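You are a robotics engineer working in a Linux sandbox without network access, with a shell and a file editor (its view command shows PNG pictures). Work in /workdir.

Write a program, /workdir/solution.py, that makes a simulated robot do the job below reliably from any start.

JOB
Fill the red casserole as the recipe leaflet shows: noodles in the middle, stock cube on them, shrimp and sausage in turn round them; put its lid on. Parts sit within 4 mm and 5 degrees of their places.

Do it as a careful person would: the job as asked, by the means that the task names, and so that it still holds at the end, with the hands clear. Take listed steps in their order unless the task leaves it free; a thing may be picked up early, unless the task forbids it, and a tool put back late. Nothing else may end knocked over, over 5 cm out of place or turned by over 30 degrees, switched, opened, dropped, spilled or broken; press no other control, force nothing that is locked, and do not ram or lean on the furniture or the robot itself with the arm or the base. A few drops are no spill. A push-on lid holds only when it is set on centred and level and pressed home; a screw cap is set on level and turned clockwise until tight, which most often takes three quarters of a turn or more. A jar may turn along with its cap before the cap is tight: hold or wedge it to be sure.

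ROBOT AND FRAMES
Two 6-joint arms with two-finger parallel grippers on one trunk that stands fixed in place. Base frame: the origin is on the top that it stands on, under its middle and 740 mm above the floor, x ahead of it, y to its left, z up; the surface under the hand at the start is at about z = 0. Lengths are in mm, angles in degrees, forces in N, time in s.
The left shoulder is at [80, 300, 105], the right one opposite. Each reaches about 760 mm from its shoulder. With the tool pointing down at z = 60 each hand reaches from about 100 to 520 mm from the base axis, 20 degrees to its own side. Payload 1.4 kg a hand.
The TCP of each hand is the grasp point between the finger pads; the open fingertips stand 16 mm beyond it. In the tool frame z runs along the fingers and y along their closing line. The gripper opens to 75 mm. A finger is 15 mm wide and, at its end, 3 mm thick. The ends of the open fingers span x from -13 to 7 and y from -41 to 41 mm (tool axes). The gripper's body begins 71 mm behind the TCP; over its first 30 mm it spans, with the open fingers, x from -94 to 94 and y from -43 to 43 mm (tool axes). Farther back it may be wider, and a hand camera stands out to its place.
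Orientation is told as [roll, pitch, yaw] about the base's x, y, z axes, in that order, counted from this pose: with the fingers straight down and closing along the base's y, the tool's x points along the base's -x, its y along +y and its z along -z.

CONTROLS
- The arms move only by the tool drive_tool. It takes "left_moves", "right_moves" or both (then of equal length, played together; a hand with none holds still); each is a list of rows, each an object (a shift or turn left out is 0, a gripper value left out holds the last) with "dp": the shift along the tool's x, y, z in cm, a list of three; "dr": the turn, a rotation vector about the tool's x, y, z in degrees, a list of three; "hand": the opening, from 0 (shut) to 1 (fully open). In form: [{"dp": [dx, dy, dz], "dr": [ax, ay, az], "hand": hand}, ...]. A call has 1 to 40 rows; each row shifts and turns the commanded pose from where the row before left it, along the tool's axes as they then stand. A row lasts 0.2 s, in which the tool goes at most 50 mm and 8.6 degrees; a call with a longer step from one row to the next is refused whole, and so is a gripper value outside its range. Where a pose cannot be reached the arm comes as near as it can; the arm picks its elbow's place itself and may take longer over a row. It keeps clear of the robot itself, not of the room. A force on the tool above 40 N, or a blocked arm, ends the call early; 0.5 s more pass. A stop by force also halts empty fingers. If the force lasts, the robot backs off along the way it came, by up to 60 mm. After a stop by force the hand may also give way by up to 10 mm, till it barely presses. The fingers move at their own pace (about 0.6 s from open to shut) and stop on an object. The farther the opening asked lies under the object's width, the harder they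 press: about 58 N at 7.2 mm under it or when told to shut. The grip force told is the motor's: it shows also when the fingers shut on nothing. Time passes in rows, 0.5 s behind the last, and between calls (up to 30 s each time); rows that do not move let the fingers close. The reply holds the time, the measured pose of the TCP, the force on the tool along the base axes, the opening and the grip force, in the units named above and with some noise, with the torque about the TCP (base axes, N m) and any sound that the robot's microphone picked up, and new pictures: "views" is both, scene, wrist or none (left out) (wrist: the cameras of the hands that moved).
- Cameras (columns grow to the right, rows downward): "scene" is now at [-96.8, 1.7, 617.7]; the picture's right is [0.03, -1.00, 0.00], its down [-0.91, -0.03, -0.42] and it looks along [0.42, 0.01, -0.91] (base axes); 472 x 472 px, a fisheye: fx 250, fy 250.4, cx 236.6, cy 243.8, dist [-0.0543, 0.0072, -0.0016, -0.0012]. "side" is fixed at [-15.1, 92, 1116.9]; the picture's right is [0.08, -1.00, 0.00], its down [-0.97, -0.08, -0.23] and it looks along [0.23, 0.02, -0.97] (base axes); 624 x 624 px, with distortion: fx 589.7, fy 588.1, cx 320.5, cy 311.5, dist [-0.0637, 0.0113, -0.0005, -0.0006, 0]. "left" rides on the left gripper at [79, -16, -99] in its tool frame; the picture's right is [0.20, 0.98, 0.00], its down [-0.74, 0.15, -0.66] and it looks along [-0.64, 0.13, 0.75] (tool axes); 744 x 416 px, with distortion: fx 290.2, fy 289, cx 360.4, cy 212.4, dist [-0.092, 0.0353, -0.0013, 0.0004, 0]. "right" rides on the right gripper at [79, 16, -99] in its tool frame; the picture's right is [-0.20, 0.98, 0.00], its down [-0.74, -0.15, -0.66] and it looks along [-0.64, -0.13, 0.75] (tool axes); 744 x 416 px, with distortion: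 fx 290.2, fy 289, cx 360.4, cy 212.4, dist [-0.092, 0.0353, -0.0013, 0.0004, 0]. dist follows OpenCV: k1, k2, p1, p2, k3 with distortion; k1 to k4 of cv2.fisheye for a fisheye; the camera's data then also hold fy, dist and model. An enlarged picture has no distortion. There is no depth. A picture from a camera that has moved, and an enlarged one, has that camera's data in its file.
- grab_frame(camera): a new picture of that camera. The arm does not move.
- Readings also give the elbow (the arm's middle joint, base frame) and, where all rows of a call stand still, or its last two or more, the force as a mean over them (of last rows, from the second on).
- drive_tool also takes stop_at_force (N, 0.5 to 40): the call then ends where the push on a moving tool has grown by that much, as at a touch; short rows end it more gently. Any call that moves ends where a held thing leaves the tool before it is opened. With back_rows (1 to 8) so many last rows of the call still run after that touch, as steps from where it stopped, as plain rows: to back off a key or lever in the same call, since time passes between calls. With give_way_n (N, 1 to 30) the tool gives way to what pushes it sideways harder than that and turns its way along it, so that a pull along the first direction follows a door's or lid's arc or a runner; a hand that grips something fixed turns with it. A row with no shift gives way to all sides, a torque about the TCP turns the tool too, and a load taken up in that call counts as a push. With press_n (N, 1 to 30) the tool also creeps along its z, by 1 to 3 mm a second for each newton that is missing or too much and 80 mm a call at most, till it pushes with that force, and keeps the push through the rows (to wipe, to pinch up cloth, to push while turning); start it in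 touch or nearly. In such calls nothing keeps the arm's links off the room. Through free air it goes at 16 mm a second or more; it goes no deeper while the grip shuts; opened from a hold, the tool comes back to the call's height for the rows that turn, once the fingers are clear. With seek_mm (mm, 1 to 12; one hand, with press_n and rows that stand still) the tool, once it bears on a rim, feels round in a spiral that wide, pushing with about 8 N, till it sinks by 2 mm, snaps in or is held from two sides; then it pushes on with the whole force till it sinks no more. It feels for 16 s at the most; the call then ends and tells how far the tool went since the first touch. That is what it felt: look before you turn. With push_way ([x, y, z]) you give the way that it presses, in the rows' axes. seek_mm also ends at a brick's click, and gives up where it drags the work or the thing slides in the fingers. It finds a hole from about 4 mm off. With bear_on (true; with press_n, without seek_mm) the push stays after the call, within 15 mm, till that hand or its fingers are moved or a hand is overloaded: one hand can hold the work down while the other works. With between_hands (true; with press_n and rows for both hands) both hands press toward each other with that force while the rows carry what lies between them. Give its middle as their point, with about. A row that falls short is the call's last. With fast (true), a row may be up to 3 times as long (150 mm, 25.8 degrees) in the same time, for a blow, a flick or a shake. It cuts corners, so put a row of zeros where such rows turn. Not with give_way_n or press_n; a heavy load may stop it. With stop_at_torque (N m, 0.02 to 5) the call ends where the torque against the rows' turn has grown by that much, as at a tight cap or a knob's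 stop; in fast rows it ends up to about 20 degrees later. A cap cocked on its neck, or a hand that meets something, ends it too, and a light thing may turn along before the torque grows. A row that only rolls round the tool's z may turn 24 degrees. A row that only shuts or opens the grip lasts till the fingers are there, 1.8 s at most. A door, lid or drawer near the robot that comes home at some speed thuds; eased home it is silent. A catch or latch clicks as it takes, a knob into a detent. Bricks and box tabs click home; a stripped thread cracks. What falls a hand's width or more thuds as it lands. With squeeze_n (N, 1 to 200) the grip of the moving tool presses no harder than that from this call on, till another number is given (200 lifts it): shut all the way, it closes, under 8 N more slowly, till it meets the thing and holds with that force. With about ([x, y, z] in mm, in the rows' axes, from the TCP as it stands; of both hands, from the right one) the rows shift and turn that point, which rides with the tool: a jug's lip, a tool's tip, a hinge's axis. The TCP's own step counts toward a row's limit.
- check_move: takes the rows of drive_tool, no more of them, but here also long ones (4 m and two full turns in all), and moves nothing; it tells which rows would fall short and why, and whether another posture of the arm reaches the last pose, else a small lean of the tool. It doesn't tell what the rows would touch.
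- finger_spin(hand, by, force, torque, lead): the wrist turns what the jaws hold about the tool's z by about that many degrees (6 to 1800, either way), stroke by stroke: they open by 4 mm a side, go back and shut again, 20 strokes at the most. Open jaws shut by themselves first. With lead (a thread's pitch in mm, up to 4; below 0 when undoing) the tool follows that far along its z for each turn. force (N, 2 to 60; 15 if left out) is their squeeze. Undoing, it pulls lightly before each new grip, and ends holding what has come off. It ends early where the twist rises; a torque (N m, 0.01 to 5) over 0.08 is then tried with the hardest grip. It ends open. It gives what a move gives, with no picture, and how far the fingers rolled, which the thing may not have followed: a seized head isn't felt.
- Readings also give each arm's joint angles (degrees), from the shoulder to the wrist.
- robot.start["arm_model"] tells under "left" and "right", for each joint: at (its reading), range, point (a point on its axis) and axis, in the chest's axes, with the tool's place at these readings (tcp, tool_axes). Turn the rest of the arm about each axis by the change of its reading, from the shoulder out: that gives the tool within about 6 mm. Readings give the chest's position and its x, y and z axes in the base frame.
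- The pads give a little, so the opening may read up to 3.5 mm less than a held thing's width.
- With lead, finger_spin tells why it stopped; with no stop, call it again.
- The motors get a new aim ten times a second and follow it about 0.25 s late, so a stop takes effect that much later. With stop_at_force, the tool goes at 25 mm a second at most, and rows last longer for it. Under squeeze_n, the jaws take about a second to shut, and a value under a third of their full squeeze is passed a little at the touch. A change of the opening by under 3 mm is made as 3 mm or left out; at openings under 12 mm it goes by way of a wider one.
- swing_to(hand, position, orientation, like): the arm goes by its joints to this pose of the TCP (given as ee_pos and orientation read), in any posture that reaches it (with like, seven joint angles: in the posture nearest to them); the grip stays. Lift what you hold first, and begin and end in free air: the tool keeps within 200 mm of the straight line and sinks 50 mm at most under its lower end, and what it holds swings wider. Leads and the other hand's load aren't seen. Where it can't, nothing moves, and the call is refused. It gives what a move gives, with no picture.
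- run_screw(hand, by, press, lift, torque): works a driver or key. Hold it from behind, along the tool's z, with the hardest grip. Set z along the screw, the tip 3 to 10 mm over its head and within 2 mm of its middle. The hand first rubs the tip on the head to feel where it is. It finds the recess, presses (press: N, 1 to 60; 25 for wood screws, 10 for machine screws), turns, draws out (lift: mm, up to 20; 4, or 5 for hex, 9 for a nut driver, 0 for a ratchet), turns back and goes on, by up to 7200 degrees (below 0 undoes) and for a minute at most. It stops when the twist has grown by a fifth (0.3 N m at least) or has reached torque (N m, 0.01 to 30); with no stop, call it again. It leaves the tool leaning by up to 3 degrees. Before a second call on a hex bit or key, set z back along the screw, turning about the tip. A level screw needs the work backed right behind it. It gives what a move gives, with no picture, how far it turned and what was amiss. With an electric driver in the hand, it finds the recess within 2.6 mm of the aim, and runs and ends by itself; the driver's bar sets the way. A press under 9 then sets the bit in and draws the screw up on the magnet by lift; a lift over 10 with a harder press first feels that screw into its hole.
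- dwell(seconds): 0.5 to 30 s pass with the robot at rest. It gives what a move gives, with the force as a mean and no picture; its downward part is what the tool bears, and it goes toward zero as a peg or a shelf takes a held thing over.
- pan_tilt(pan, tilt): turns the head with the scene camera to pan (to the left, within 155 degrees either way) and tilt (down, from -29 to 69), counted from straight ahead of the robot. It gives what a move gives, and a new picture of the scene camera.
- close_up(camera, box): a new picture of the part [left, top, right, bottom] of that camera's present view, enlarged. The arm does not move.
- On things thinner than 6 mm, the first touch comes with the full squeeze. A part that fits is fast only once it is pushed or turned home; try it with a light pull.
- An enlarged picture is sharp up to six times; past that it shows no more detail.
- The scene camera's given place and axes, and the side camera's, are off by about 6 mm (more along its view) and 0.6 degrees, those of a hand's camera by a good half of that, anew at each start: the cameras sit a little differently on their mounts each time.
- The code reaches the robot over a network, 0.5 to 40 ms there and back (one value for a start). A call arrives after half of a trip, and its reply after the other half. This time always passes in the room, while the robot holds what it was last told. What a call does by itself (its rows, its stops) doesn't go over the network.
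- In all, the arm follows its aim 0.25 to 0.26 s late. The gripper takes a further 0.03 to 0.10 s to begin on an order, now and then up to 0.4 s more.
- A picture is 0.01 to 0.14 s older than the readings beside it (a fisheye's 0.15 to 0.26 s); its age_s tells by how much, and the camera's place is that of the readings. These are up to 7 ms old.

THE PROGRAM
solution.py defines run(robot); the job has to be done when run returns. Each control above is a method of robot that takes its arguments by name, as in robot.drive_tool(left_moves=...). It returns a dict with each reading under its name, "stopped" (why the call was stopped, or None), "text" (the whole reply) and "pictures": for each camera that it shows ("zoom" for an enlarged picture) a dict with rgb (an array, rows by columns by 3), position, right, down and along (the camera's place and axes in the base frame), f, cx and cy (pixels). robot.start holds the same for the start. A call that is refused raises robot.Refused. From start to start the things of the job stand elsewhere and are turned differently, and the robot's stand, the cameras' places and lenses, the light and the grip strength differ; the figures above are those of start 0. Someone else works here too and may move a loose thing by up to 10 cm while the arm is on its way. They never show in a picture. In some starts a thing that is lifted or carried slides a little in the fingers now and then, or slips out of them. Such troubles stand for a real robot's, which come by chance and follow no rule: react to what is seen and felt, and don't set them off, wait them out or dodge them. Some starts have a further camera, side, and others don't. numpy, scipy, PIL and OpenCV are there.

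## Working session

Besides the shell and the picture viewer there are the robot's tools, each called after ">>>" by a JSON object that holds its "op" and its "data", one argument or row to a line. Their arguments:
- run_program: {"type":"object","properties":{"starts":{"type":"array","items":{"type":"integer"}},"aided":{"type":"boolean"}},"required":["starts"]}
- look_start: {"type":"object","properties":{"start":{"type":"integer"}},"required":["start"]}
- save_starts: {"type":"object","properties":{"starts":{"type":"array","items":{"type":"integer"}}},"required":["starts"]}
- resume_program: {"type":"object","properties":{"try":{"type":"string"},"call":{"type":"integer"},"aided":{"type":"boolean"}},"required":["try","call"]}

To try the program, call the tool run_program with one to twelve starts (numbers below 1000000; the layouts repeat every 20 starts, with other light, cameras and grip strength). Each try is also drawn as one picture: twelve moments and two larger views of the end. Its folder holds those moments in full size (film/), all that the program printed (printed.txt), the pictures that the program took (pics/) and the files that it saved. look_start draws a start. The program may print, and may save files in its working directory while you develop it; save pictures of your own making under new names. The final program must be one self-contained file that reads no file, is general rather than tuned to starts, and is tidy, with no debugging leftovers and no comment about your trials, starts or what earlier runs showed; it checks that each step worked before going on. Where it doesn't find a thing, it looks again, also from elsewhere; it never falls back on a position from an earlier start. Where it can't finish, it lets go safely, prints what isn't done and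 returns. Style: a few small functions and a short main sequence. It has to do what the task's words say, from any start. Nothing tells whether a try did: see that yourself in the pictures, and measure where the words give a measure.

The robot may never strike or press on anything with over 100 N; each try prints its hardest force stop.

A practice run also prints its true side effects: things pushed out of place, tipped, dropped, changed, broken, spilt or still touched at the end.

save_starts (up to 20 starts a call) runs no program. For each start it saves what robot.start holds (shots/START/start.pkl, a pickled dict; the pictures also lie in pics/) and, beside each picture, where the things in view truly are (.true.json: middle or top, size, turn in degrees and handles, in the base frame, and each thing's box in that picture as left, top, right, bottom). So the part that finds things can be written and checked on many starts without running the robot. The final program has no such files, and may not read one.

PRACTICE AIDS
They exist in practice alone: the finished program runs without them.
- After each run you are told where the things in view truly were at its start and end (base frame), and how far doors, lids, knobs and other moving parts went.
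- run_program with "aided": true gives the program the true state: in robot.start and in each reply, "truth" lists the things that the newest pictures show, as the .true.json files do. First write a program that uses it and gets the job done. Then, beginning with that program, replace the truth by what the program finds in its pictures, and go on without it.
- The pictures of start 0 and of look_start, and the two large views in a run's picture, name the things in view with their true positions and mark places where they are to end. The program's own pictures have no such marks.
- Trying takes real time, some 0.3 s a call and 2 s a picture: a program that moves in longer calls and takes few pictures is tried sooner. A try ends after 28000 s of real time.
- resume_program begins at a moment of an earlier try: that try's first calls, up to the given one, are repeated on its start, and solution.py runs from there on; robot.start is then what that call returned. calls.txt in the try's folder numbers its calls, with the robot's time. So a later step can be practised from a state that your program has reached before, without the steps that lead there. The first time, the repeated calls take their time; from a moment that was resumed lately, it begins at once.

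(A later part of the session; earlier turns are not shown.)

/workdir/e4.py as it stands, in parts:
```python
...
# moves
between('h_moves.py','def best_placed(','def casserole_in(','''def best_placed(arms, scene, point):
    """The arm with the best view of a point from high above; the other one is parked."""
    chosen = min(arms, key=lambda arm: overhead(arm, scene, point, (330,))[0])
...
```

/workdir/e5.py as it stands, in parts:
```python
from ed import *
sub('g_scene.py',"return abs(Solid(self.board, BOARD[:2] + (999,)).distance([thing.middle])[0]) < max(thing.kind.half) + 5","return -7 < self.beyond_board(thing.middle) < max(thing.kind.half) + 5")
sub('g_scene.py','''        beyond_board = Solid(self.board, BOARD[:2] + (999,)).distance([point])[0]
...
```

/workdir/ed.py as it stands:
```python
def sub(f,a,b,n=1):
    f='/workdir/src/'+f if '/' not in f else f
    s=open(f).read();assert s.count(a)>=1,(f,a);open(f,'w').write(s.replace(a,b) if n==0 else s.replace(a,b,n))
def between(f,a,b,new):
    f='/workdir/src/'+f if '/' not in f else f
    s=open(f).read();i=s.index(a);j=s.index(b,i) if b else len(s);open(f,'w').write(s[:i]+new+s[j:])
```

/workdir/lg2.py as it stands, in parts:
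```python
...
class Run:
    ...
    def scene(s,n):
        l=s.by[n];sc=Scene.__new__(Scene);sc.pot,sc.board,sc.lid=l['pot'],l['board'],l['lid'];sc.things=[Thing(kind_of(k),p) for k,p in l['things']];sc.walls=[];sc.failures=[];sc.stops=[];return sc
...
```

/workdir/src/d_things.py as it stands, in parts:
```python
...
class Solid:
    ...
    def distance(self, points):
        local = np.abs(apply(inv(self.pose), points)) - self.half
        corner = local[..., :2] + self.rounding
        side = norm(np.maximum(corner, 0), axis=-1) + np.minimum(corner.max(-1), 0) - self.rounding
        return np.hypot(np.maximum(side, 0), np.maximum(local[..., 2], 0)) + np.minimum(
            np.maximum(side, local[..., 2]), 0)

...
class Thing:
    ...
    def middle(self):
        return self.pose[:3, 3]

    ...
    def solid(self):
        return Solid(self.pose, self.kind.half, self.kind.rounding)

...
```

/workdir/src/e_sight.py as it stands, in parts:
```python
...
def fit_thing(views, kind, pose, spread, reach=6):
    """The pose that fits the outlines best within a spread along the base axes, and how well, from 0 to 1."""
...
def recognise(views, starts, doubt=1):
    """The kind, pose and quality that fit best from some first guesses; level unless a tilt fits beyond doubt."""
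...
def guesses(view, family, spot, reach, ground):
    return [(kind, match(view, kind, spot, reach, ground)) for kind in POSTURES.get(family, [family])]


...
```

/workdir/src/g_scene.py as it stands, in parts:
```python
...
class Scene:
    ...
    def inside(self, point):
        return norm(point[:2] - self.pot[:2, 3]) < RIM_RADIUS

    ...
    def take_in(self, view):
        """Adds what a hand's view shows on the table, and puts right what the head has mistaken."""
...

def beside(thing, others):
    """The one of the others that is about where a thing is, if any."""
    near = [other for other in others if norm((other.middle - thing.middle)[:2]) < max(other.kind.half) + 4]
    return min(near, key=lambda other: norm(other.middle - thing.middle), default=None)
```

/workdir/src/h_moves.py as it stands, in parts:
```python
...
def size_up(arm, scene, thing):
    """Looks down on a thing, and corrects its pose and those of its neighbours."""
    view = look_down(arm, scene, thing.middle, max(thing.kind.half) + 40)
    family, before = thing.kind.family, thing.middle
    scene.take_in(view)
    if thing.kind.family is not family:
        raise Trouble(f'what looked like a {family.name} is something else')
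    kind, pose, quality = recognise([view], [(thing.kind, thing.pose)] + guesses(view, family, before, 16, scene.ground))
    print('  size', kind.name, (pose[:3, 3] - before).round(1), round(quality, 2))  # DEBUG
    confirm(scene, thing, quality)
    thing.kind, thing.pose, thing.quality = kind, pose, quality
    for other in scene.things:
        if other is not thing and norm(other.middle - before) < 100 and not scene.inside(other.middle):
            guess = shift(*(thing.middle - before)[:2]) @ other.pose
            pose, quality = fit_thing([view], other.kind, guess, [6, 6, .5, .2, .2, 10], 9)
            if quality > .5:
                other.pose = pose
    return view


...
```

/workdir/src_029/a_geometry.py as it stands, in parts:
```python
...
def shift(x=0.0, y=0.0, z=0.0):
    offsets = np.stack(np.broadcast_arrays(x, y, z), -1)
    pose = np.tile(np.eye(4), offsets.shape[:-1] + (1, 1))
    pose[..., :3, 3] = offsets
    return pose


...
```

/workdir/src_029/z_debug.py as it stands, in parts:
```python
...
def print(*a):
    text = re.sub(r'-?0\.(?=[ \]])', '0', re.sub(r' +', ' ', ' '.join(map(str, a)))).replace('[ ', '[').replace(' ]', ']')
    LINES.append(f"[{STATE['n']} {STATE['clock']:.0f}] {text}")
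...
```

```bash
cd /workdir; python3 - <<'E'
from ed import *
between('g_scene.py','def beside(thing, others):',None,'''def beside(thing, others):
    """The one of the others that is about where a thing is, if any."""
    near = [other for other in others if other.solid.distance([[*thing.middle[:2], other.middle[2]]]) < 4]
    return min(near, key=lambda other: norm(other.middle - thing.middle), default=None)
''')
sub('h_moves.py','''    family, before = thing.kind.family, thing.middle
    scene.take_in(view)''','''    family, before = thing.kind.family, thing.middle
    neighbours = [other for other in scene.things
                  if other is not thing and norm(other.middle - before) < 100 and not scene.inside(other.middle)]
    scene.take_in(view)''')
between('h_moves.py','''    kind, pose, quality = recognise([view], [(thing.kind, thing.pose)] + guesses(view, family, before''','''    print('  size\'''','''    starts = [(thing.kind, thing.pose)] + guesses(view, family, before, 16, scene.ground)
    kind, pose, quality = recognise([view], starts)
''')
between('h_moves.py','''    for other in scene.things:
        if other is not thing and norm(other.middle - before) < 100''','''    return view


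# ---------------------------------------------------------------- handling''','''    for other in neighbours:
        guess = shift(*(thing.middle - before)[:2]) @ other.pose
        pose, quality = fit_thing([view], other.kind, guess, [6, 6, .5, .2, .2, 10], 9)
        if quality > .5:
            other.pose = pose
''')
E
sed -n '/^def size_up/,/^# ---/p' src/h_moves.py; ./b.sh; cat ed.py; (time OMP_NUM_THREADS=1 python3 t11.py 31 32) 2>&1 | tail
```

```text
def size_up(arm, scene, thing):
    """Looks down on a thing, and corrects its pose and those of its neighbours."""
    view = look_down(arm, scene, thing.middle, max(thing.kind.half) + 40)
    family, before = thing.kind.family, thing.middle
    neighbours = [other for other in scene.things
                  if other is not thing and norm(other.middle - before) < 100 and not scene.inside(other.middle)]
    scene.take_in(view)
    if thing.kind.family is not family:
        raise Trouble(f'what looked like a {family.name} is something else')
    starts = [(thing.kind, thing.pose)] + guesses(view, family, before, 16, scene.ground)
    kind, pose, quality = recognise([view], starts)
    print('  size', kind.name, (pose[:3, 3] - before).round(1), round(quality, 2))  # DEBUG
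    confirm(scene, thing, quality)
    thing.kind, thing.pose, thing.quality = kind, pose, quality
    for other in neighbours:
        guess = shift(*(thing.middle - before)[:2]) @ other.pose
        pose, quality = fit_thing([view], other.kind, guess, [6, 6, .5, .2, .2, 10], 9)
        if quality > .5:
            other.pose = pose
    return view


# ---------------------------------------------------------------- handling
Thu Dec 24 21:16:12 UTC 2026
def sub(f,a,b,n=1):
    f='/workdir/src/'+f if '/' not in f else f
    s=open(f).read();assert s.count(a)>=1,(f,a);open(f,'w').write(s.replace(a,b) if n==0 else s.replace(a,b,n))
def between(f,a,b,new):
    f='/workdir/src/'+f if '/' not in f else f
    s=open(f).read();i=s.index(a);j=s.index(b,i) if b else len(s);open(f,'w').write(s[:i]+new+s[j:])
31 noR6 noR42 shR33 shR49 shR51 shR92>0 shL50 saR12 saR12 saL14 saR81>0 saR28>64 saL14 stR13 lidl4 t39
32 noL7 noL14 shL31 shL32 shL49 shL49 saL13 saL13 saL14 saR32>0 saL13 stR16 lidl4 t20

real	1m3.617s
user	1m1.807s
sys	0m1.738s
```

>>> {"op": "run_program", "data": {
  "starts": [55,56,51,52,68,79,60,62,63,66,69,73],
  "aided": true
}}

```text
start 55: the program ran to its end; ended at 1234 s after 861 calls; force stops 0; side effects: none; picture: runs/030_start55/film.png
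truly, at the start (base frame, mm): red casserole middle [321.0, 100.0, 34.0], turned -90.0 degrees; boiled shrimp middle [176.0, -56.0, 16.0], turned 13.0 degrees; smoked sausage chunk middle [198.0, -222.0, 23.0], turned -87.0 degrees; boiled shrimp middle [270.0, -235.0, 16.0], turned 15.0 degrees; smoked sausage chunk middle [569.0, -176.0, 14.0], turned 178.0 degrees; boiled shrimp middle [255.0, -84.0, 16.0], turned 93.0 degrees; smoked sausage chunk middle [547.0, -227.0, 14.0], turned -174.0 degrees; boiled shrimp middle [262.0, -159.0, 16.0], turned 173.0 degrees; smoked sausage chunk middle [395.0, -210.0, 23.0], turned 63.0 degrees; half noodle block middle [332.0, -117.0, 21.0], turned -180.0 degrees; half noodle block middle [419.0, -101.0, 21.0], turned 6.0 degrees; stock cube middle [337.0, -204.0, 19.0], turned -78.0 degrees; casserole lid middle [327.0, 359.0, 29.0], turned -94.0 degrees; three-armed spreader middle [419.0, -335.0, 14.0], turned -90.0 degrees; green pepper square middle [327.0, -304.0, 11.0], turned -90.0 degrees; small wooden board middle [326.0, -335.0, 3.0], turned -90.0 degrees
truly, at the end (base frame, mm): red casserole middle [321.0, 100.0, 34.0], turned -90.0 degrees; boiled shrimp middle [397.0, 127.0, 12.0], turned -96.0 degrees; smoked sausage chunk middle [291.0, 30.0, 19.0], turned -14.0 degrees; boiled shrimp middle [347.0, 22.0, 12.0], turned 176.0 degrees; smoked sausage chunk middle [250.0, 130.0, 19.0], turned -163.0 degrees; boiled shrimp middle [293.0, 177.0, 12.0], turned -5.0 degrees; smoked sausage chunk middle [351.0, 171.0, 19.0], turned -63.0 degrees; boiled shrimp middle [244.0, 73.0, 12.0], turned 86.0 degrees; smoked sausage chunk middle [390.0, 72.0, 19.0], turned -22.0 degrees; half noodle block middle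 [319.0, 124.0, 17.0], turned -90.0 degrees; half noodle block middle [319.0, 78.0, 17.0], turned -89.0 degrees; stock cube middle [320.0, 101.0, 39.0], turned -1.0 degrees; casserole lid middle [321.0, 98.0, 89.0], turned -153.0 degrees; sausage round middle [203.0, -366.0, 17.0], turned -90.0 degrees; green pepper square middle [265.0, -366.0, 11.0], turned -99.0 degrees; pepper jar middle [281.0, 525.0, 40.0], turned -65.0 degrees
cpu 142 again 1 ['[860 1230] The casserole is filled and its lid is on.']

start 56: the program ran to its end; ended at 1494 s after 1058 calls; force stops 0; side effects: none; picture: runs/030_start56/film.png
truly, at the start (base frame, mm): red casserole middle [330.0, 146.0, 34.0], turned -90.0 degrees; boiled shrimp middle [220.0, -12.0, 14.0], turned 163.0 degrees; smoked sausage chunk middle [212.0, -179.0, 18.0], turned 70.0 degrees; boiled shrimp middle [262.0, -95.0, 16.0], turned 10.0 degrees; smoked sausage chunk middle [324.0, -165.0, 23.0], turned -40.0 degrees; boiled shrimp middle [324.0, -31.0, 16.0], turned 90.0 degrees; smoked sausage chunk middle [397.0, -192.0, 23.0], turned 124.0 degrees; boiled shrimp middle [326.0, -106.0, 16.0], turned 170.0 degrees; smoked sausage chunk middle [528.0, -204.0, 18.0], turned 42.0 degrees; half noodle block middle [404.0, -58.0, 21.0], turned -3.0 degrees; half noodle block middle [502.0, -66.0, 21.0], turned -172.0 degrees; stock cube middle [575.0, -124.0, 10.0], turned -138.0 degrees; casserole lid middle [402.0, 411.0, 29.0], turned -88.0 degrees; green pepper square middle [377.0, -316.0, 11.0], turned -81.0 degrees; green pepper square middle [377.0, -254.0, 11.0], turned -90.0 degrees; small wooden board middle [376.0, -285.0, 3.0], turned -90.0 degrees
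truly, at the end (base frame, mm): red casserole middle [330.0, 146.0, 34.0], turned -90.0 degrees; boiled shrimp middle [407.0, 173.0, 12.0], turned -96.0 degrees; smoked sausage chunk middle [258.0, 177.0, 19.0], turned -74.0 degrees; boiled shrimp middle [256.0, 119.0, 12.0], turned 85.0 degrees; smoked sausage chunk middle [359.0, 219.0, 19.0], turned -122.0 degrees; boiled shrimp middle [302.0, 222.0, 12.0], turned -4.0 degrees; smoked sausage chunk middle [299.0, 74.0, 19.0], turned -135.0 degrees; boiled shrimp middle [358.0, 70.0, 12.0], turned 176.0 degrees; smoked sausage chunk middle [401.0, 114.0, 19.0], turned 58.0 degrees; half noodle block middle [330.0, 170.0, 17.0], turned 86.0 degrees; half noodle block middle [330.0, 122.0, 17.0], turned 88.0 degrees; stock cube middle [330.0, 144.0, 39.0], turned -91.0 degrees; casserole lid middle [328.0, 146.0, 89.0], turned -134.0 degrees; sausage round middle [253.0, -316.0, 17.0], turned -90.0 degrees; skewer stand middle [331.0, -450.0, 78.0], turned -90.0 degrees; green pepper square middle [315.0, -316.0, 11.0], turned -99.0 degrees
cpu 186 again 1 ['[1057 1489] The casserole is filled and its lid is on.']

start 51: the program ran to its end; ended at 1493 s after 1060 calls; force stops 0; side effects: none; picture: runs/030_start51/film.png
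truly, at the start (base frame, mm): red casserole middle [377.0, 105.0, 34.0], turned -91.0 degrees; boiled shrimp middle [212.0, -54.0, 11.0], turned 118.0 degrees; smoked sausage chunk middle [267.0, -195.0, 23.0], turned 178.0 degrees; boiled shrimp middle [262.0, -145.0, 16.0], turned 10.0 degrees; smoked sausage chunk middle [255.0, -265.0, 19.0], turned -86.0 degrees; boiled shrimp middle [324.0, -81.0, 16.0], turned 90.0 degrees; smoked sausage chunk middle [434.0, -214.0, 23.0], turned -161.0 degrees; boiled shrimp middle [577.0, -165.0, 7.0], turned -89.0 degrees; smoked sausage chunk middle [329.0, -151.0, 23.0], turned -179.0 degrees; half noodle block middle [404.0, -108.0, 21.0], turned -3.0 degrees; half noodle block middle [486.0, -108.0, 21.0], turned 3.0 degrees; stock cube middle [569.0, -229.0, 10.0], turned 78.0 degrees; casserole lid middle [413.0, 361.0, 29.0], turned -88.0 degrees; green pepper square middle [377.0, -304.0, 11.0], turned -90.0 degrees; small wooden board middle [376.0, -335.0, 3.0], turned -90.0 degrees; three-armed spreader middle [469.0, -335.0, 14.0], turned -90.0 degrees
truly, at the end (base frame, mm): red casserole middle [376.0, 106.0, 34.0], turned -90.0 degrees; boiled shrimp middle [401.0, 27.0, 12.0], turned 174.0 degrees; smoked sausage chunk middle [405.0, 177.0, 19.0], turned 162.0 degrees; boiled shrimp middle [349.0, 181.0, 12.0], turned -7.0 degrees; smoked sausage chunk middle [346.0, 34.0, 19.0], turned -108.0 degrees; boiled shrimp middle [297.0, 79.0, 12.0], turned 87.0 degrees; smoked sausage chunk middle [445.0, 74.0, 19.0], turned -164.0 degrees; boiled shrimp middle [452.0, 132.0, 12.0], turned -95.0 degrees; smoked sausage chunk middle [305.0, 137.0, 19.0], turned -136.0 degrees; half noodle block middle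 [375.0, 81.0, 17.0], turned -90.0 degrees; half noodle block middle [378.0, 129.0, 17.0], turned -88.0 degrees; stock cube middle [377.0, 105.0, 39.0], turned -180.0 degrees; casserole lid middle [374.0, 105.0, 89.0], turned -132.0 degrees; sausage round middle [253.0, -366.0, 17.0], turned -90.0 degrees; sausage round middle [253.0, -304.0, 17.0], turned -99.0 degrees; green pepper square middle [315.0, -366.0, 11.0], turned -99.0 degrees
cpu 188 again 1 ['[1059 1489] The casserole is filled and its lid is on.']

start 52: the program ran to its end; ended at 1640 s after 1172 calls; force stops 0; side effects: none; picture: runs/030_start52/film.png
truly, at the start (base frame, mm): red casserole middle [354.0, 193.0, 34.0], turned -89.0 degrees; boiled shrimp middle [267.0, 17.0, 16.0], turned -70.0 degrees; smoked sausage chunk middle [212.0, -114.0, 18.0], turned -11.0 degrees; boiled shrimp middle [262.0, -45.0, 16.0], turned 10.0 degrees; smoked sausage chunk middle [324.0, -115.0, 23.0], turned -40.0 degrees; boiled shrimp middle [324.0, 19.0, 16.0], turned 90.0 degrees; smoked sausage chunk middle [411.0, -114.0, 23.0], turned 173.0 degrees; boiled shrimp middle [346.0, -55.0, 16.0], turned -100.0 degrees; smoked sausage chunk middle [520.0, -92.0, 23.0], turned 173.0 degrees; half noodle block middle [404.0, -8.0, 21.0], turned -3.0 degrees; half noodle block middle [497.0, 13.0, 21.0], turned -168.0 degrees; stock cube middle [600.0, -104.0, 10.0], turned -61.0 degrees; casserole lid middle [352.0, 459.0, 29.0], turned -87.0 degrees; green pepper square middle [377.0, -266.0, 11.0], turned -81.0 degrees; steel skewer middle [483.0, -357.0, 70.0], turned -90.0 degrees; small wooden board middle [376.0, -235.0, 3.0], turned -90.0 degrees
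truly, at the end (base frame, mm): red casserole middle [355.0, 194.0, 34.0], turned -89.0 degrees; boiled shrimp middle [280.0, 165.0, 12.0], turned 87.0 degrees; smoked sausage chunk middle [281.0, 221.0, 19.0], turned -6.0 degrees; boiled shrimp middle [429.0, 222.0, 12.0], turned -94.0 degrees; smoked sausage chunk middle [327.0, 121.0, 19.0], turned -76.0 degrees; boiled shrimp middle [326.0, 270.0, 12.0], turned -4.0 degrees; smoked sausage chunk middle [427.0, 165.0, 19.0], turned -126.0 degrees; boiled shrimp middle [383.0, 118.0, 12.0], turned 176.0 degrees; smoked sausage chunk middle [383.0, 265.0, 19.0], turned -75.0 degrees; half noodle block middle [355.0, 220.0, 17.0], turned 91.0 degrees; half noodle block middle [357.0, 171.0, 17.0], turned -91.0 degrees; stock cube middle [354.0, 193.0, 39.0], turned 0.0 degrees; casserole lid middle [353.0, 194.0, 89.0], turned -116.0 degrees; skewer stand middle [331.0, -400.0, 78.0], turned -90.0 degrees; curled shrimp middle [256.0, -535.0, 13.0], turned -99.0 degrees; sausage round middle [253.0, -266.0, 17.0], turned -90.0 degrees
cpu 227 again 9 ['[1171 1636] The casserole is filled and its lid is on.']

start 68: the program ran to its end; ended at 1604 s after 1108 calls; force stops 0; side effects: none; picture: runs/030_start68/film.png
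truly, at the start (base frame, mm): red casserole middle [271.0, 150.0, 34.0], turned -90.0 degrees; boiled shrimp middle [167.0, -33.0, 16.0], turned -70.0 degrees; smoked sausage chunk middle [110.0, -167.0, 18.0], turned -107.0 degrees; boiled shrimp middle [162.0, -95.0, 16.0], turned 10.0 degrees; smoked sausage chunk middle [233.0, -132.0, 23.0], turned 77.0 degrees; boiled shrimp middle [224.0, -31.0, 16.0], turned 90.0 degrees; smoked sausage chunk middle [524.0, -158.0, 14.0], turned -28.0 degrees; boiled shrimp middle [465.0, -126.0, 7.0], turned -107.0 degrees; smoked sausage chunk middle [379.0, -179.0, 23.0], turned -151.0 degrees; half noodle block middle [304.0, -58.0, 21.0], turned -3.0 degrees; half noodle block middle [390.0, -29.0, 21.0], turned 20.0 degrees; stock cube middle [217.0, -192.0, 19.0], turned -88.0 degrees; casserole lid middle [285.0, 406.0, 29.0], turned -88.0 degrees; three-armed spreader middle [369.0, -285.0, 14.0], turned -90.0 degrees; steel skewer middle [383.0, -407.0, 70.0], turned -90.0 degrees; green pepper square middle [277.0, -316.0, 11.0], turned -81.0 degrees
truly, at the end (base frame, mm): red casserole middle [255.0, 176.0, 34.0], turned -89.0 degrees; boiled shrimp middle [228.0, 250.0, 12.0], turned -4.0 degrees; smoked sausage chunk middle [225.0, 104.0, 19.0], turned -87.0 degrees; boiled shrimp middle [331.0, 206.0, 12.0], turned -93.0 degrees; smoked sausage chunk middle [329.0, 147.0, 19.0], turned 80.0 degrees; boiled shrimp middle [179.0, 148.0, 12.0], turned 84.0 degrees; smoked sausage chunk middle [284.0, 246.0, 19.0], turned 70.0 degrees; boiled shrimp middle [281.0, 100.0, 12.0], turned 173.0 degrees; smoked sausage chunk middle [184.0, 206.0, 19.0], turned -176.0 degrees; half noodle block middle [254.0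, 151.0, 17.0], turned 90.0 degrees; half noodle block middle [257.0, 198.0, 17.0], turned 89.0 degrees; stock cube middle [254.0, 177.0, 39.0], turned 90.0 degrees; casserole lid middle [256.0, 177.0, 89.0], turned -146.0 degrees; steel skewer middle [383.0, -407.0, 70.0], turned -90.0 degrees; steel skewer middle [382.0, -452.0, 70.0], turned -90.0 degrees; steel skewer middle [382.0, -494.0, 70.0], turned -90.0 degrees
cpu 191 again 3 ['[1107 1598] The casserole is filled and its lid is on.']

start 79: the program ran to its end; ended at 1705 s after 1480 calls; force stops 0; side effects: none; picture: runs/030_start79/film.png
truly, at the start (base frame, mm): red casserole middle [271.0, 150.0, 34.0], turned -90.0 degrees; boiled shrimp middle [343.0, -153.0, 16.0], turned -83.0 degrees; smoked sausage chunk middle [141.0, -213.0, 17.0], turned 174.0 degrees; boiled shrimp middle [141.0, -91.0, 16.0], turned 10.0 degrees; smoked sausage chunk middle [213.0, -214.0, 19.0], turned -11.0 degrees; boiled shrimp middle [203.0, -28.0, 16.0], turned 90.0 degrees; smoked sausage chunk middle [477.0, -124.0, 14.0], turned 105.0 degrees; boiled shrimp middle [206.0, -103.0, 16.0], turned 170.0 degrees; smoked sausage chunk middle [388.0, -63.0, 23.0], turned -62.0 degrees; half noodle block middle [284.0, -55.0, 21.0], turned -3.0 degrees; half noodle block middle [563.0, -144.0, 12.0], turned -82.0 degrees; stock cube middle [397.0, -180.0, 19.0], turned 54.0 degrees; casserole lid middle [316.0, 398.0, 29.0], turned -90.0 degrees; three-armed spreader middle [369.0, -285.0, 14.0], turned -90.0 degrees; steel skewer middle [383.0, -407.0, 70.0], turned -90.0 degrees; green pepper square middle [277.0, -316.0, 11.0], turned -81.0 degrees
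truly, at the end (base frame, mm): red casserole middle [271.0, 151.0, 34.0], turned -90.0 degrees; boiled shrimp middle [348.0, 177.0, 12.0], turned -96.0 degrees; smoked sausage chunk middle [144.0, -213.0, 17.0], turned -93.0 degrees; boiled shrimp middle [246.0, 226.0, 12.0], turned -3.0 degrees; smoked sausage chunk middle [243.0, 81.0, 19.0], turned -19.0 degrees; boiled shrimp middle [197.0, 124.0, 12.0], turned 85.0 degrees; smoked sausage chunk middle [300.0, 223.0, 19.0], turned -179.0 degrees; boiled shrimp middle [300.0, 73.0, 12.0], turned 176.0 degrees; smoked sausage chunk middle [343.0, 122.0, 19.0], turned -156.0 degrees; half noodle block middle [271.0, 128.0, 17.0], turned 90.0 degrees; half noodle block middle [274.0, 175.0, 17.0], turned -89.0 degrees; stock cube middle [397.0, -180.0, 19.0], turned 54.0 degrees; casserole lid middle [316.0, 398.0, 29.0], turned -90.0 degrees; steel skewer middle [383.0, -407.0, 70.0], turned -90.0 degrees; steel skewer middle [382.0, -452.0, 70.0], turned -90.0 degrees; steel skewer middle [382.0, -494.0, 70.0], turned -90.0 degrees
cpu 420 again 25 ['[1480 1703] Not done, since these are not in their places: sausage, stock cube']

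start 60: the program ran to its end; ended at 1606 s after 1121 calls; force stops 1, the hardest at 40 N; side effects: none; picture: runs/030_start60/film.png
truly, at the start (base frame, mm): red casserole middle [271.0, 150.0, 34.0], turned -90.0 degrees; boiled shrimp middle [155.0, -26.0, 16.0], turned -69.0 degrees; smoked sausage chunk middle [89.0, -162.0, 17.0], turned -84.0 degrees; boiled shrimp middle [121.0, -96.0, 16.0], turned 137.0 degrees; smoked sausage chunk middle [212.0, -174.0, 23.0], turned -115.0 degrees; boiled shrimp middle [211.0, -24.0, 16.0], turned 91.0 degrees; smoked sausage chunk middle [311.0, -167.0, 23.0], turned 121.0 degrees; boiled shrimp middle [215.0, -99.0, 16.0], turned 171.0 degrees; smoked sausage chunk middle [273.0, -97.0, 23.0], turned -4.0 degrees; half noodle block middle [571.0, -150.0, 12.0], turned 147.0 degrees; half noodle block middle [363.0, -69.0, 21.0], turned -111.0 degrees; stock cube middle [365.0, -204.0, 11.0], turned 9.0 degrees; casserole lid middle [247.0, 407.0, 29.0], turned 87.0 degrees; three-armed spreader middle [369.0, -285.0, 14.0], turned -90.0 degrees; steel skewer middle [383.0, -407.0, 70.0], turned -90.0 degrees; green pepper square middle [277.0, -316.0, 11.0], turned -81.0 degrees
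truly, at the end (base frame, mm): red casserole middle [271.0, 150.0, 34.0], turned -90.0 degrees; boiled shrimp middle [195.0, 124.0, 12.0], turned 86.0 degrees; smoked sausage chunk middle [200.0, 178.0, 19.0], turned 24.0 degrees; boiled shrimp middle [298.0, 74.0, 12.0], turned 176.0 degrees; smoked sausage chunk middle [342.0, 121.0, 19.0], turned -101.0 degrees; boiled shrimp middle [243.0, 227.0, 12.0], turned -6.0 degrees; smoked sausage chunk middle [240.0, 78.0, 19.0], turned 76.0 degrees; boiled shrimp middle [348.0, 179.0, 12.0], turned -95.0 degrees; smoked sausage chunk middle [301.0, 223.0, 19.0], turned 89.0 degrees; half noodle block middle [270.0, 175.0, 17.0], turned -90.0 degrees; half noodle block middle [270.0, 126.0, 17.0], turned -88.0 degrees; stock cube middle [271.0, 149.0, 39.0], turned 1.0 degrees; casserole lid middle [271.0, 150.0, 89.0], turned 44.0 degrees; steel skewer middle [383.0, -407.0, 70.0], turned -90.0 degrees; steel skewer middle [382.0, -452.0, 70.0], turned -90.0 degrees; steel skewer middle [382.0, -494.0, 70.0], turned -90.0 degrees
cpu 180 again 3 ['[1120 1601] The casserole is filled and its lid is on.']

start 62: the program ran to its end; ended at 1272 s after 921 calls; force stops 0; side effects: none; picture: runs/030_start62/film.png
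truly, at the start (base frame, mm): red casserole middle [371.0, 150.0, 34.0], turned -90.0 degrees; boiled shrimp middle [260.0, -5.0, 16.0], turned -146.0 degrees; smoked sausage chunk middle [240.0, -59.0, 23.0], turned -89.0 degrees; boiled shrimp middle [412.0, -147.0, 16.0], turned 133.0 degrees; smoked sausage chunk middle [324.0, -165.0, 23.0], turned -40.0 degrees; boiled shrimp middle [324.0, -31.0, 16.0], turned 90.0 degrees; smoked sausage chunk middle [664.0, -184.0, 14.0], turned -123.0 degrees; boiled shrimp middle [326.0, -106.0, 16.0], turned 170.0 degrees; smoked sausage chunk middle [614.0, -68.0, 14.0], turned 61.0 degrees; half noodle block middle [404.0, -58.0, 21.0], turned -3.0 degrees; half noodle block middle [486.0, -58.0, 21.0], turned 3.0 degrees; stock cube middle [481.0, -189.0, 19.0], turned 160.0 degrees; casserole lid middle [382.0, 401.0, 29.0], turned -89.0 degrees; green pepper square middle [377.0, -316.0, 11.0], turned -81.0 degrees; green pepper square middle [377.0, -254.0, 11.0], turned -90.0 degrees; small wooden board middle [376.0, -285.0, 3.0], turned -90.0 degrees
truly, at the end (base frame, mm): red casserole middle [371.0, 150.0, 34.0], turned -90.0 degrees; boiled shrimp middle [399.0, 74.0, 12.0], turned 176.0 degrees; smoked sausage chunk middle [400.0, 222.0, 19.0], turned 137.0 degrees; boiled shrimp middle [449.0, 177.0, 12.0], turned -96.0 degrees; smoked sausage chunk middle [440.0, 122.0, 19.0], turned -13.0 degrees; boiled shrimp middle [344.0, 228.0, 12.0], turned -5.0 degrees; smoked sausage chunk middle [342.0, 81.0, 19.0], turned -57.0 degrees; boiled shrimp middle [294.0, 123.0, 12.0], turned 86.0 degrees; smoked sausage chunk middle [301.0, 181.0, 19.0], turned 151.0 degrees; half noodle block middle [374.0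, 174.0, 17.0], turned 87.0 degrees; half noodle block middle [371.0, 126.0, 17.0], turned -90.0 degrees; stock cube middle [372.0, 149.0, 39.0], turned -89.0 degrees; casserole lid middle [369.0, 151.0, 89.0], turned -136.0 degrees; sausage round middle [253.0, -316.0, 17.0], turned -90.0 degrees; skewer stand middle [331.0, -450.0, 78.0], turned -90.0 degrees; green pepper square middle [315.0, -316.0, 11.0], turned -99.0 degrees
cpu 166 again 0 ['[920 1268] The casserole is filled and its lid is on.']

start 63: the program ran to its end; ended at 1493 s after 1048 calls; force stops 0; side effects: none; picture: runs/030_start63/film.png
truly, at the start (base frame, mm): red casserole middle [249.0, 39.0, 34.0], turned -90.0 degrees; boiled shrimp middle [120.0, -128.0, 14.0], turned -79.0 degrees; smoked sausage chunk middle [151.0, -282.0, 23.0], turned 28.0 degrees; boiled shrimp middle [129.0, -199.0, 16.0], turned -64.0 degrees; smoked sausage chunk middle [224.0, -265.0, 23.0], turned -40.0 degrees; boiled shrimp middle [224.0, -131.0, 16.0], turned 90.0 degrees; smoked sausage chunk middle [214.0, -203.0, 23.0], turned 36.0 degrees; boiled shrimp middle [542.0, -242.0, 7.0], turned 30.0 degrees; smoked sausage chunk middle [342.0, -269.0, 23.0], turned 1.0 degrees; half noodle block middle [304.0, -158.0, 21.0], turned -3.0 degrees; half noodle block middle [385.0, -145.0, 21.0], turned -172.0 degrees; stock cube middle [480.0, -270.0, 10.0], turned 9.0 degrees; casserole lid middle [280.0, 294.0, 29.0], turned -86.0 degrees; three-armed spreader middle [369.0, -385.0, 14.0], turned -90.0 degrees; green pepper square middle [277.0, -354.0, 11.0], turned -90.0 degrees; small wooden board middle [276.0, -385.0, 3.0], turned -90.0 degrees
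truly, at the end (base frame, mm): red casserole middle [249.0, 39.0, 34.0], turned -90.0 degrees; boiled shrimp middle [325.0, 66.0, 12.0], turned -95.0 degrees; smoked sausage chunk middle [221.0, -35.0, 19.0], turned 133.0 degrees; boiled shrimp middle [223.0, 112.0, 12.0], turned -4.0 degrees; smoked sausage chunk middle [320.0, 8.0, 19.0], turned -135.0 degrees; boiled shrimp middle [174.0, 11.0, 12.0], turned 86.0 degrees; smoked sausage chunk middle [177.0, 67.0, 19.0], turned -16.0 degrees; boiled shrimp middle [275.0, -40.0, 12.0], turned 175.0 degrees; smoked sausage chunk middle [277.0, 110.0, 19.0], turned 15.0 degrees; half noodle block middle [247.0, 15.0, 17.0], turned -90.0 degrees; half noodle block middle [251.0, 61.0, 17.0], turned 90.0 degrees; stock cube middle [249.0, 37.0, 39.0], turned 0.0 degrees; casserole lid middle [248.0, 38.0, 89.0], turned -156.0 degrees; pepper jar middle [231.0, 475.0, 40.0], turned -65.0 degrees; sausage round middle [215.0, -354.0, 17.0], turned -81.0 degrees; green pepper square middle [215.0, -416.0, 11.0], turned -99.0 degrees
cpu 193 again 3 ['[1047 1489] The casserole is filled and its lid is on.']

start 66: the program ran to its end; ended at 1529 s after 1128 calls; force stops 0; side effects: none; picture: runs/030_start66/film.png
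truly, at the start (base frame, mm): red casserole middle [367.0, -54.0, 34.0], turned -91.0 degrees; boiled shrimp middle [259.0, -205.0, 16.0], turned 91.0 degrees; smoked sausage chunk middle [258.0, -365.0, 23.0], turned -90.0 degrees; boiled shrimp middle [262.0, -295.0, 16.0], turned 10.0 degrees; smoked sausage chunk middle [324.0, -365.0, 23.0], turned -40.0 degrees; boiled shrimp middle [324.0, -231.0, 16.0], turned 90.0 degrees; smoked sausage chunk middle [390.0, -392.0, 23.0], turned 64.0 degrees; boiled shrimp middle [326.0, -306.0, 16.0], turned 170.0 degrees; smoked sausage chunk middle [460.0, -346.0, 23.0], turned -72.0 degrees; half noodle block middle [415.0, -238.0, 21.0], turned -6.0 degrees; half noodle block middle [486.0, -258.0, 21.0], turned 3.0 degrees; stock cube middle [523.0, -347.0, 19.0], turned 15.0 degrees; casserole lid middle [410.0, 193.0, 29.0], turned -90.0 degrees; white prep board middle [376.0, -293.0, 5.0], turned -90.0 degrees; pepper jar middle [331.0, 375.0, 40.0], turned -65.0 degrees; cayenne jar middle [251.0, 375.0, 40.0], turned -90.0 degrees
truly, at the end (base frame, mm): red casserole middle [368.0, -52.0, 34.0], turned -90.0 degrees; boiled shrimp middle [343.0, 23.0, 12.0], turned -5.0 degrees; smoked sausage chunk middle [399.0, 17.0, 19.0], turned 69.0 degrees; boiled shrimp middle [397.0, -130.0, 12.0], turned 174.0 degrees; smoked sausage chunk middle [340.0, -123.0, 19.0], turned 134.0 degrees; boiled shrimp middle [292.0, -78.0, 12.0], turned 84.0 degrees; smoked sausage chunk middle [299.0, -21.0, 19.0], turned 74.0 degrees; boiled shrimp middle [444.0, -29.0, 12.0], turned -96.0 degrees; smoked sausage chunk middle [437.0, -82.0, 19.0], turned -73.0 degrees; half noodle block middle [368.0, -77.0, 17.0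], turned -91.0 degrees; half noodle block middle [370.0, -27.0, 17.0], turned -92.0 degrees; stock cube middle [370.0, -53.0, 39.0], turned 89.0 degrees; casserole lid middle [368.0, -55.0, 89.0], turned -119.0 degrees; cayenne jar middle [251.0, 375.0, 40.0], turned -90.0 degrees; garlic jar middle [251.0, 450.0, 40.0], turned -90.0 degrees; pepper jar middle [331.0, 375.0, 40.0], turned -65.0 degrees
cpu 172 again 1 ['[1127 1525] The casserole is filled and its lid is on.']

start 69: the program ran to its end; ended at 1405 s after 971 calls; force stops 0; side effects: none; picture: runs/030_start69/film.png
truly, at the start (base frame, mm): red casserole middle [352.0, 247.0, 34.0], turned -90.0 degrees; boiled shrimp middle [229.0, 60.0, 16.0], turned 167.0 degrees; smoked sausage chunk middle [220.0, -91.0, 23.0], turned -93.0 degrees; boiled shrimp middle [250.0, -1.0, 16.0], turned 10.0 degrees; smoked sausage chunk middle [312.0, -71.0, 23.0], turned -40.0 degrees; boiled shrimp middle [311.0, 63.0, 16.0], turned 90.0 degrees; smoked sausage chunk middle [410.0, -83.0, 23.0], turned 11.0 degrees; boiled shrimp middle [314.0, -12.0, 16.0], turned 170.0 degrees; smoked sausage chunk middle [477.0, -65.0, 23.0], turned -16.0 degrees; half noodle block middle [392.0, 37.0, 21.0], turned -3.0 degrees; half noodle block middle [474.0, 37.0, 21.0], turned 3.0 degrees; stock cube middle [650.0, 8.0, 10.0], turned 155.0 degrees; casserole lid middle [352.0, 508.0, 29.0], turned -91.0 degrees; steel skewer middle [483.0, -307.0, 70.0], turned -90.0 degrees; steel skewer middle [482.0, -352.0, 70.0], turned -90.0 degrees; green pepper square middle [377.0, -216.0, 11.0], turned -81.0 degrees
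truly, at the end (base frame, mm): red casserole middle [352.0, 247.0, 34.0], turned -90.0 degrees; boiled shrimp middle [381.0, 171.0, 12.0], turned 177.0 degrees; smoked sausage chunk middle [324.0, 174.0, 19.0], turned 116.0 degrees; boiled shrimp middle [276.0, 221.0, 12.0], turned 86.0 degrees; smoked sausage chunk middle [424.0, 218.0, 19.0], turned -36.0 degrees; boiled shrimp middle [325.0, 322.0, 12.0], turned -4.0 degrees; smoked sausage chunk middle [280.0, 275.0, 19.0], turned 17.0 degrees; boiled shrimp middle [430.0, 275.0, 12.0], turned -96.0 degrees; smoked sausage chunk middle [379.0, 318.0, 19.0], turned 76.0 degrees; half noodle block middle [353.0, 271.0, 17.0], turned 90.0 degrees; half noodle block middle [352.0, 222.0, 17.0], turned 91.0 degrees; stock cube middle [353.0, 247.0, 39.0], turned -180.0 degrees; casserole lid middle [351.0, 247.0, 89.0], turned -153.0 degrees; curled shrimp middle [256.0, -485.0, 13.0], turned -99.0 degrees; curled shrimp middle [312.0, -485.0, 13.0], turned 119.0 degrees; skewer stand middle [331.0, -350.0, 78.0], turned -90.0 degrees
cpu 178 again 1 ['[970 1400] The casserole is filled and its lid is on.']

start 73: the program ran to its end; ended at 1312 s after 916 calls; force stops 0; side effects: none; picture: runs/030_start73/film.png
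truly, at the start (base frame, mm): red casserole middle [330.0, 189.0, 34.0], turned -90.0 degrees; boiled shrimp middle [178.0, 38.0, 16.0], turned -91.0 degrees; smoked sausage chunk middle [558.0, -57.0, 14.0], turned -95.0 degrees; boiled shrimp middle [212.0, -45.0, 16.0], turned 10.0 degrees; smoked sausage chunk middle [333.0, -126.0, 23.0], turned -85.0 degrees; boiled shrimp middle [274.0, 19.0, 16.0], turned 90.0 degrees; smoked sausage chunk middle [191.0, -113.0, 23.0], turned 53.0 degrees; boiled shrimp middle [276.0, -56.0, 16.0], turned 170.0 degrees; smoked sausage chunk middle [406.0, -115.0, 23.0], turned 60.0 degrees; half noodle block middle [354.0, -8.0, 21.0], turned -3.0 degrees; half noodle block middle [436.0, -8.0, 21.0], turned 3.0 degrees; stock cube middle [510.0, -90.0, 10.0], turned 52.0 degrees; casserole lid middle [368.0, 450.0, 29.0], turned -90.0 degrees; steel skewer middle [433.0, -357.0, 70.0], turned -90.0 degrees; three-armed spreader middle [419.0, -235.0, 14.0], turned -90.0 degrees; steel skewer middle [432.0, -402.0, 70.0], turned -90.0 degrees
truly, at the end (base frame, mm): red casserole middle [330.0, 189.0, 34.0], turned -90.0 degrees; boiled shrimp middle [255.0, 161.0, 12.0], turned 84.0 degrees; smoked sausage chunk middle [400.0, 158.0, 19.0], turned -165.0 degrees; boiled shrimp middle [301.0, 265.0, 12.0], turned -4.0 degrees; smoked sausage chunk middle [257.0, 218.0, 19.0], turned -94.0 degrees; boiled shrimp middle [406.0, 215.0, 12.0], turned -96.0 degrees; smoked sausage chunk middle [358.0, 259.0, 19.0], turned 14.0 degrees; boiled shrimp middle [355.0, 113.0, 12.0], turned 175.0 degrees; smoked sausage chunk middle [300.0, 117.0, 19.0], turned -7.0 degrees; half noodle block middle [328.0, 212.0, 17.0],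 turned 90.0 degrees; half noodle block middle [330.0, 166.0, 17.0], turned 89.0 degrees; stock cube middle [331.0, 189.0, 39.0], turned 90.0 degrees; casserole lid middle [328.0, 189.0, 89.0], turned -142.0 degrees; skewer stand middle [281.0, -400.0, 78.0], turned -90.0 degrees; steel skewer middle [432.0, -402.0, 70.0], turned -90.0 degrees; steel skewer middle [432.0, -444.0, 70.0], turned -90.0 degrees
cpu 163 again 1 ['[915 1308] The casserole is filled and its lid is on.']
```

```bash
cd /workdir; cp -r src src_030; python3 score.py runs/030_*; for s in 79 52 60 68 63; do echo == $s; grep -n "Looking again\|STOP\|While" runs/030_start$s/dbg.txt | cut -c1-170; done
```

```text
030_start51 no1.6/0 no2.2/2 sh1.1/1 sh1.3/-1 sh2.7/3 sh3.4/0 sa3.4 sa0.3 sa1.7 sa1.2! st1.4/0 lid2.2 z89 t0
030_start52 no1.8/-2 no2.2/0 sh1.9/1 sh0.6/1 sh1.0/2 sh0.5/1 sa1.1 sa0.5 sa2.7 sa1.5 st1.4/-1 lid2.0 z89 t0
030_start55 no2.7/1 no2.0/0 sh0.3/0 sh1.1/1 sh0.7/2 sh2.0/2 sa2.4 sa0.7 sa0.7 sa1.2 st1.4/-1 lid2.0 z89 t0
030_start56 no0.2/-2 no0.2/-4 sh0.7/0 sh0.9/2 sh2.3/1 sh0.9/2 sa2.7 sa2.0 sa2.0 sa2.0 st2.0/-1 lid2.0 z89 t0
030_start60 no1.0/2 no1.6/0 sh2.0/1 sh1.1/0 sh1.1/2 sh0.3/2 sa0.3 sa2.1 sa1.3 sa2.0 st1.0/1 lid0.0 z89 t0
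030_start62 no0.2/0 no3.0/-3 sh1.7/0 sh1.7/1 sh0.7/2 sh0.9/2 sa2.4 sa1.0 sa2.0 sa2.0 st1.4/1 lid2.2 z89 t0
030_start63 no2.0/0 no2.7/0 sh0.3/1 sh3.5/2 sh1.6/2 sh2.9/1 sa1.7 sa1.3 sa1.6 sa3.3 st2.0/0 lid1.4 z89 t0
030_start66 no1.2/-1 no2.3/-2 sh4.1/0! sh2.5/1 sh1.1/0 sh2.5/0 sa2.1 sa2.6 sa2.6 sa1.3 st2.2/-1 lid3.0 z89 t0
030_start68 no1.9/-1 no3.0/-2 sh1.6/2 sh2.3/1 sh0.5/-1 sh2.4/-2 sa2.7 sa1.8 sa2.0 sa2.0 st1.4/-1 lid1.4 z89 t0
030_start69 no1.2/1 no1.0/0 sh1.9/0 sh1.3/2 sh1.1/2 sh1.9/3 sa1.0 sa2.3 sa1.6 sa2.4 st1.0/0 lid1.0 z89 t0
030_start73 no0.8/-1 no2.2/0 sh1.1/0 sh1.9/2 sh1.6/0 sh2.1/1 sa2.0 sa1.6 sa2.0 sa1.2 st1.0/0 lid2.0 z89 t0
030_start79 no0.8/0 no3.0/1 sh1.3/0 sh2.5/3 sh2.3/1 sh2.5/2 sa1.0 sa1.0 sa108.2! sa1.6! st354.2/-36! lid251.1 z29 t0
== 79
7:[70 114] Looking again: the noodle block is not where it was
172:[728 1102] Looking again: the fingers have no room beside the sausage
178:[786 1134] Looking again: the fingers have no room beside the sausage
192:[899 1230] Looking again: the fingers have no room beside the sausage
207:[984 1329] Looking again: the fingers missed the sausage
213:[1050 1363] Looking again: the fingers have no room beside the sausage
221:[1118 1409] Looking again: the sausage is out of reach
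225:[1140 1433] Looking again: the sausage is out of reach
229:[1160 1449] Looking again: the sausage is out of reach
233:[1180 1464] Looking again: the sausage is out of reach
237:[1200 1480] Looking again: the sausage is out of reach
241:[1220 1496] Looking again: the sausage is out of reach
245:[1240 1512] Looking again: the sausage is out of reach
249:[1260 1527] Looking again: the sausage is out of reach
253:[1280 1543] Looking again: the sausage is out of reach
257:[1300 1559] Looking again: the sausage is out of reach
261:[1320 1574] Looking again: the sausage is out of reach
265:[1340 1591] Looking again: the sausage is out of reach
269:[1360 1606] Looking again: the sausage is out of reach
273:[1380 1622] Looking again: the sausage is out of reach
277:[1400 1639] Looking again: the sausage is out of reach
281:[1420 1655] Looking again: the sausage is out of reach
285:[1440 1671] Looking again: the sausage is out of reach
289:[1460 1687] Looking again: the sausage is out of reach
293:[1480 1703] Looking again: the sausage is out of reach
== 52
90:[388 568] STOP stopped in row 6 (left hand): the held thing left the tool; the commanded pose is now the measured one [] [-15.9 5.1 129.4 7.7 -15.9 -17.9] [-16.1 0.6 1
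91:[389 569] Looking again: the left arm was stopped: stopped in row 6 (left hand): the held thing left the tool; the commanded pose is now the measured one
100:[432 621] STOP stopped in row 5 (left hand): the held thing left the tool; the commanded pose is now the measured one [] [-17.3 2.7 103.3 41.5 -9.3 -15.6] [-18. 8.1 1
101:[433 622] Looking again: the left arm was stopped: stopped in row 5 (left hand): the held thing left the tool; the commanded pose is now the measured one
110:[478 681] Looking again: the shrimp has slipped out
119:[523 740] Looking again: the shrimp has slipped out
128:[565 789] STOP stopped in row 5 (left hand): the held thing left the tool; the commanded pose is now the measured one [] [-22.4 4.1 101.2 43. -16.7 -21.7] [-22.1 9.3 
129:[566 790] Looking again: the left arm was stopped: stopped in row 5 (left hand): the held thing left the tool; the commanded pose is now the measured one
138:[609 841] STOP stopped in row 4 (left hand): the held thing left the tool; the commanded pose is now the measured one [] [-22.1 4.7 100.7 43.7 -18. -24.2] [-23.1 10 1
139:[610 842] Looking again: the left arm was stopped: stopped in row 4 (left hand): the held thing left the tool; the commanded pose is now the measured one
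148:[655 901] Looking again: the shrimp has slipped out
180:[786 1095] STOP stopped in row 8 (left hand): the held thing left the tool; the commanded pose is now the measured one [] [-67. 34.7 58.4 85.8 18.6 96.8] [-67.7 33. 6
181:[787 1096] Looking again: the left arm was stopped: stopped in row 8 (left hand): the held thing left the tool; the commanded pose is now the measured one
239:[1025 1430] STOP None [" row 1 (row 1: the arm can't take that pose from this posture; short by 5.0 mm and 1.0 degrees)"] [57.6 52.7 39.9 52. -16.7 -32.1] [57.2 60.9 
240:[1026 1431] Looking again: the right arm was stopped: it fell short
== 60
22:[123 189] Looking again: the right hand does not get down
34:[172 268] Looking again: the right hand does not get down
92:[394 606] STOP stopped in row 1 (right hand): the force on the tool passed its limit at 40 N (the readings are from after the stop); the commanded pose is now the meas
93:[395 607] Looking again: the right arm was stopped: stopped in row 1 (right hand): the force on the tool passed its limit at 40 N (the readings are from after the stop
== 68
81:[372 570] Looking again: the left hand does not get down
104:[459 718] STOP None [" row 1 (row 1: the arm can't take that pose from this posture; short by 0.0 mm and 3.0 degrees)"] [69. 55.9 27.6 70 36.6 60] [68. 53.9 29.9 67.8
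105:[460 719] Looking again: the right arm was stopped: it fell short
206:[908 1318] STOP stopped in row 11 (right hand): the held thing left the tool; the commanded pose is now the measured one [] [27.5 -19.1 118.1 74.8 -20.6 -61.9] [28.1 
207:[909 1319] Looking again: the right arm was stopped: stopped in row 11 (right hand): the held thing left the tool; the commanded pose is now the measured one
== 63
76:[348 512] STOP stopped in row 6 (right hand): the held thing left the tool; the commanded pose is now the measured one [] [5. 35.7 60.1 62.1 -9.2 -22.3] [4.9 34.9 76.4
77:[349 512] Looking again: the right arm was stopped: stopped in row 6 (right hand): the held thing left the tool; the commanded pose is now the measured one
118:[501 733] Looking again: the right hand does not get down
131:[553 821] STOP None ['row 15 (row 15: joint 4 at its end (1 is at the shoulder); short by 12.0 mm and 3.0 degrees)'] [-44. 52.9 29.7 85.6 14.2 41.] [-45. 53.9 23.9 88
132:[554 822] Looking again: the left arm was stopped: it fell short
222:[947 1369] STOP None [" row 1 (row 1: the arm can't take that pose from this posture; short by 0.0 mm and 3.0 degrees)"] [59. 23.5 88.6 59.7 10.5 56.7] [58.7 25.8 87.
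```

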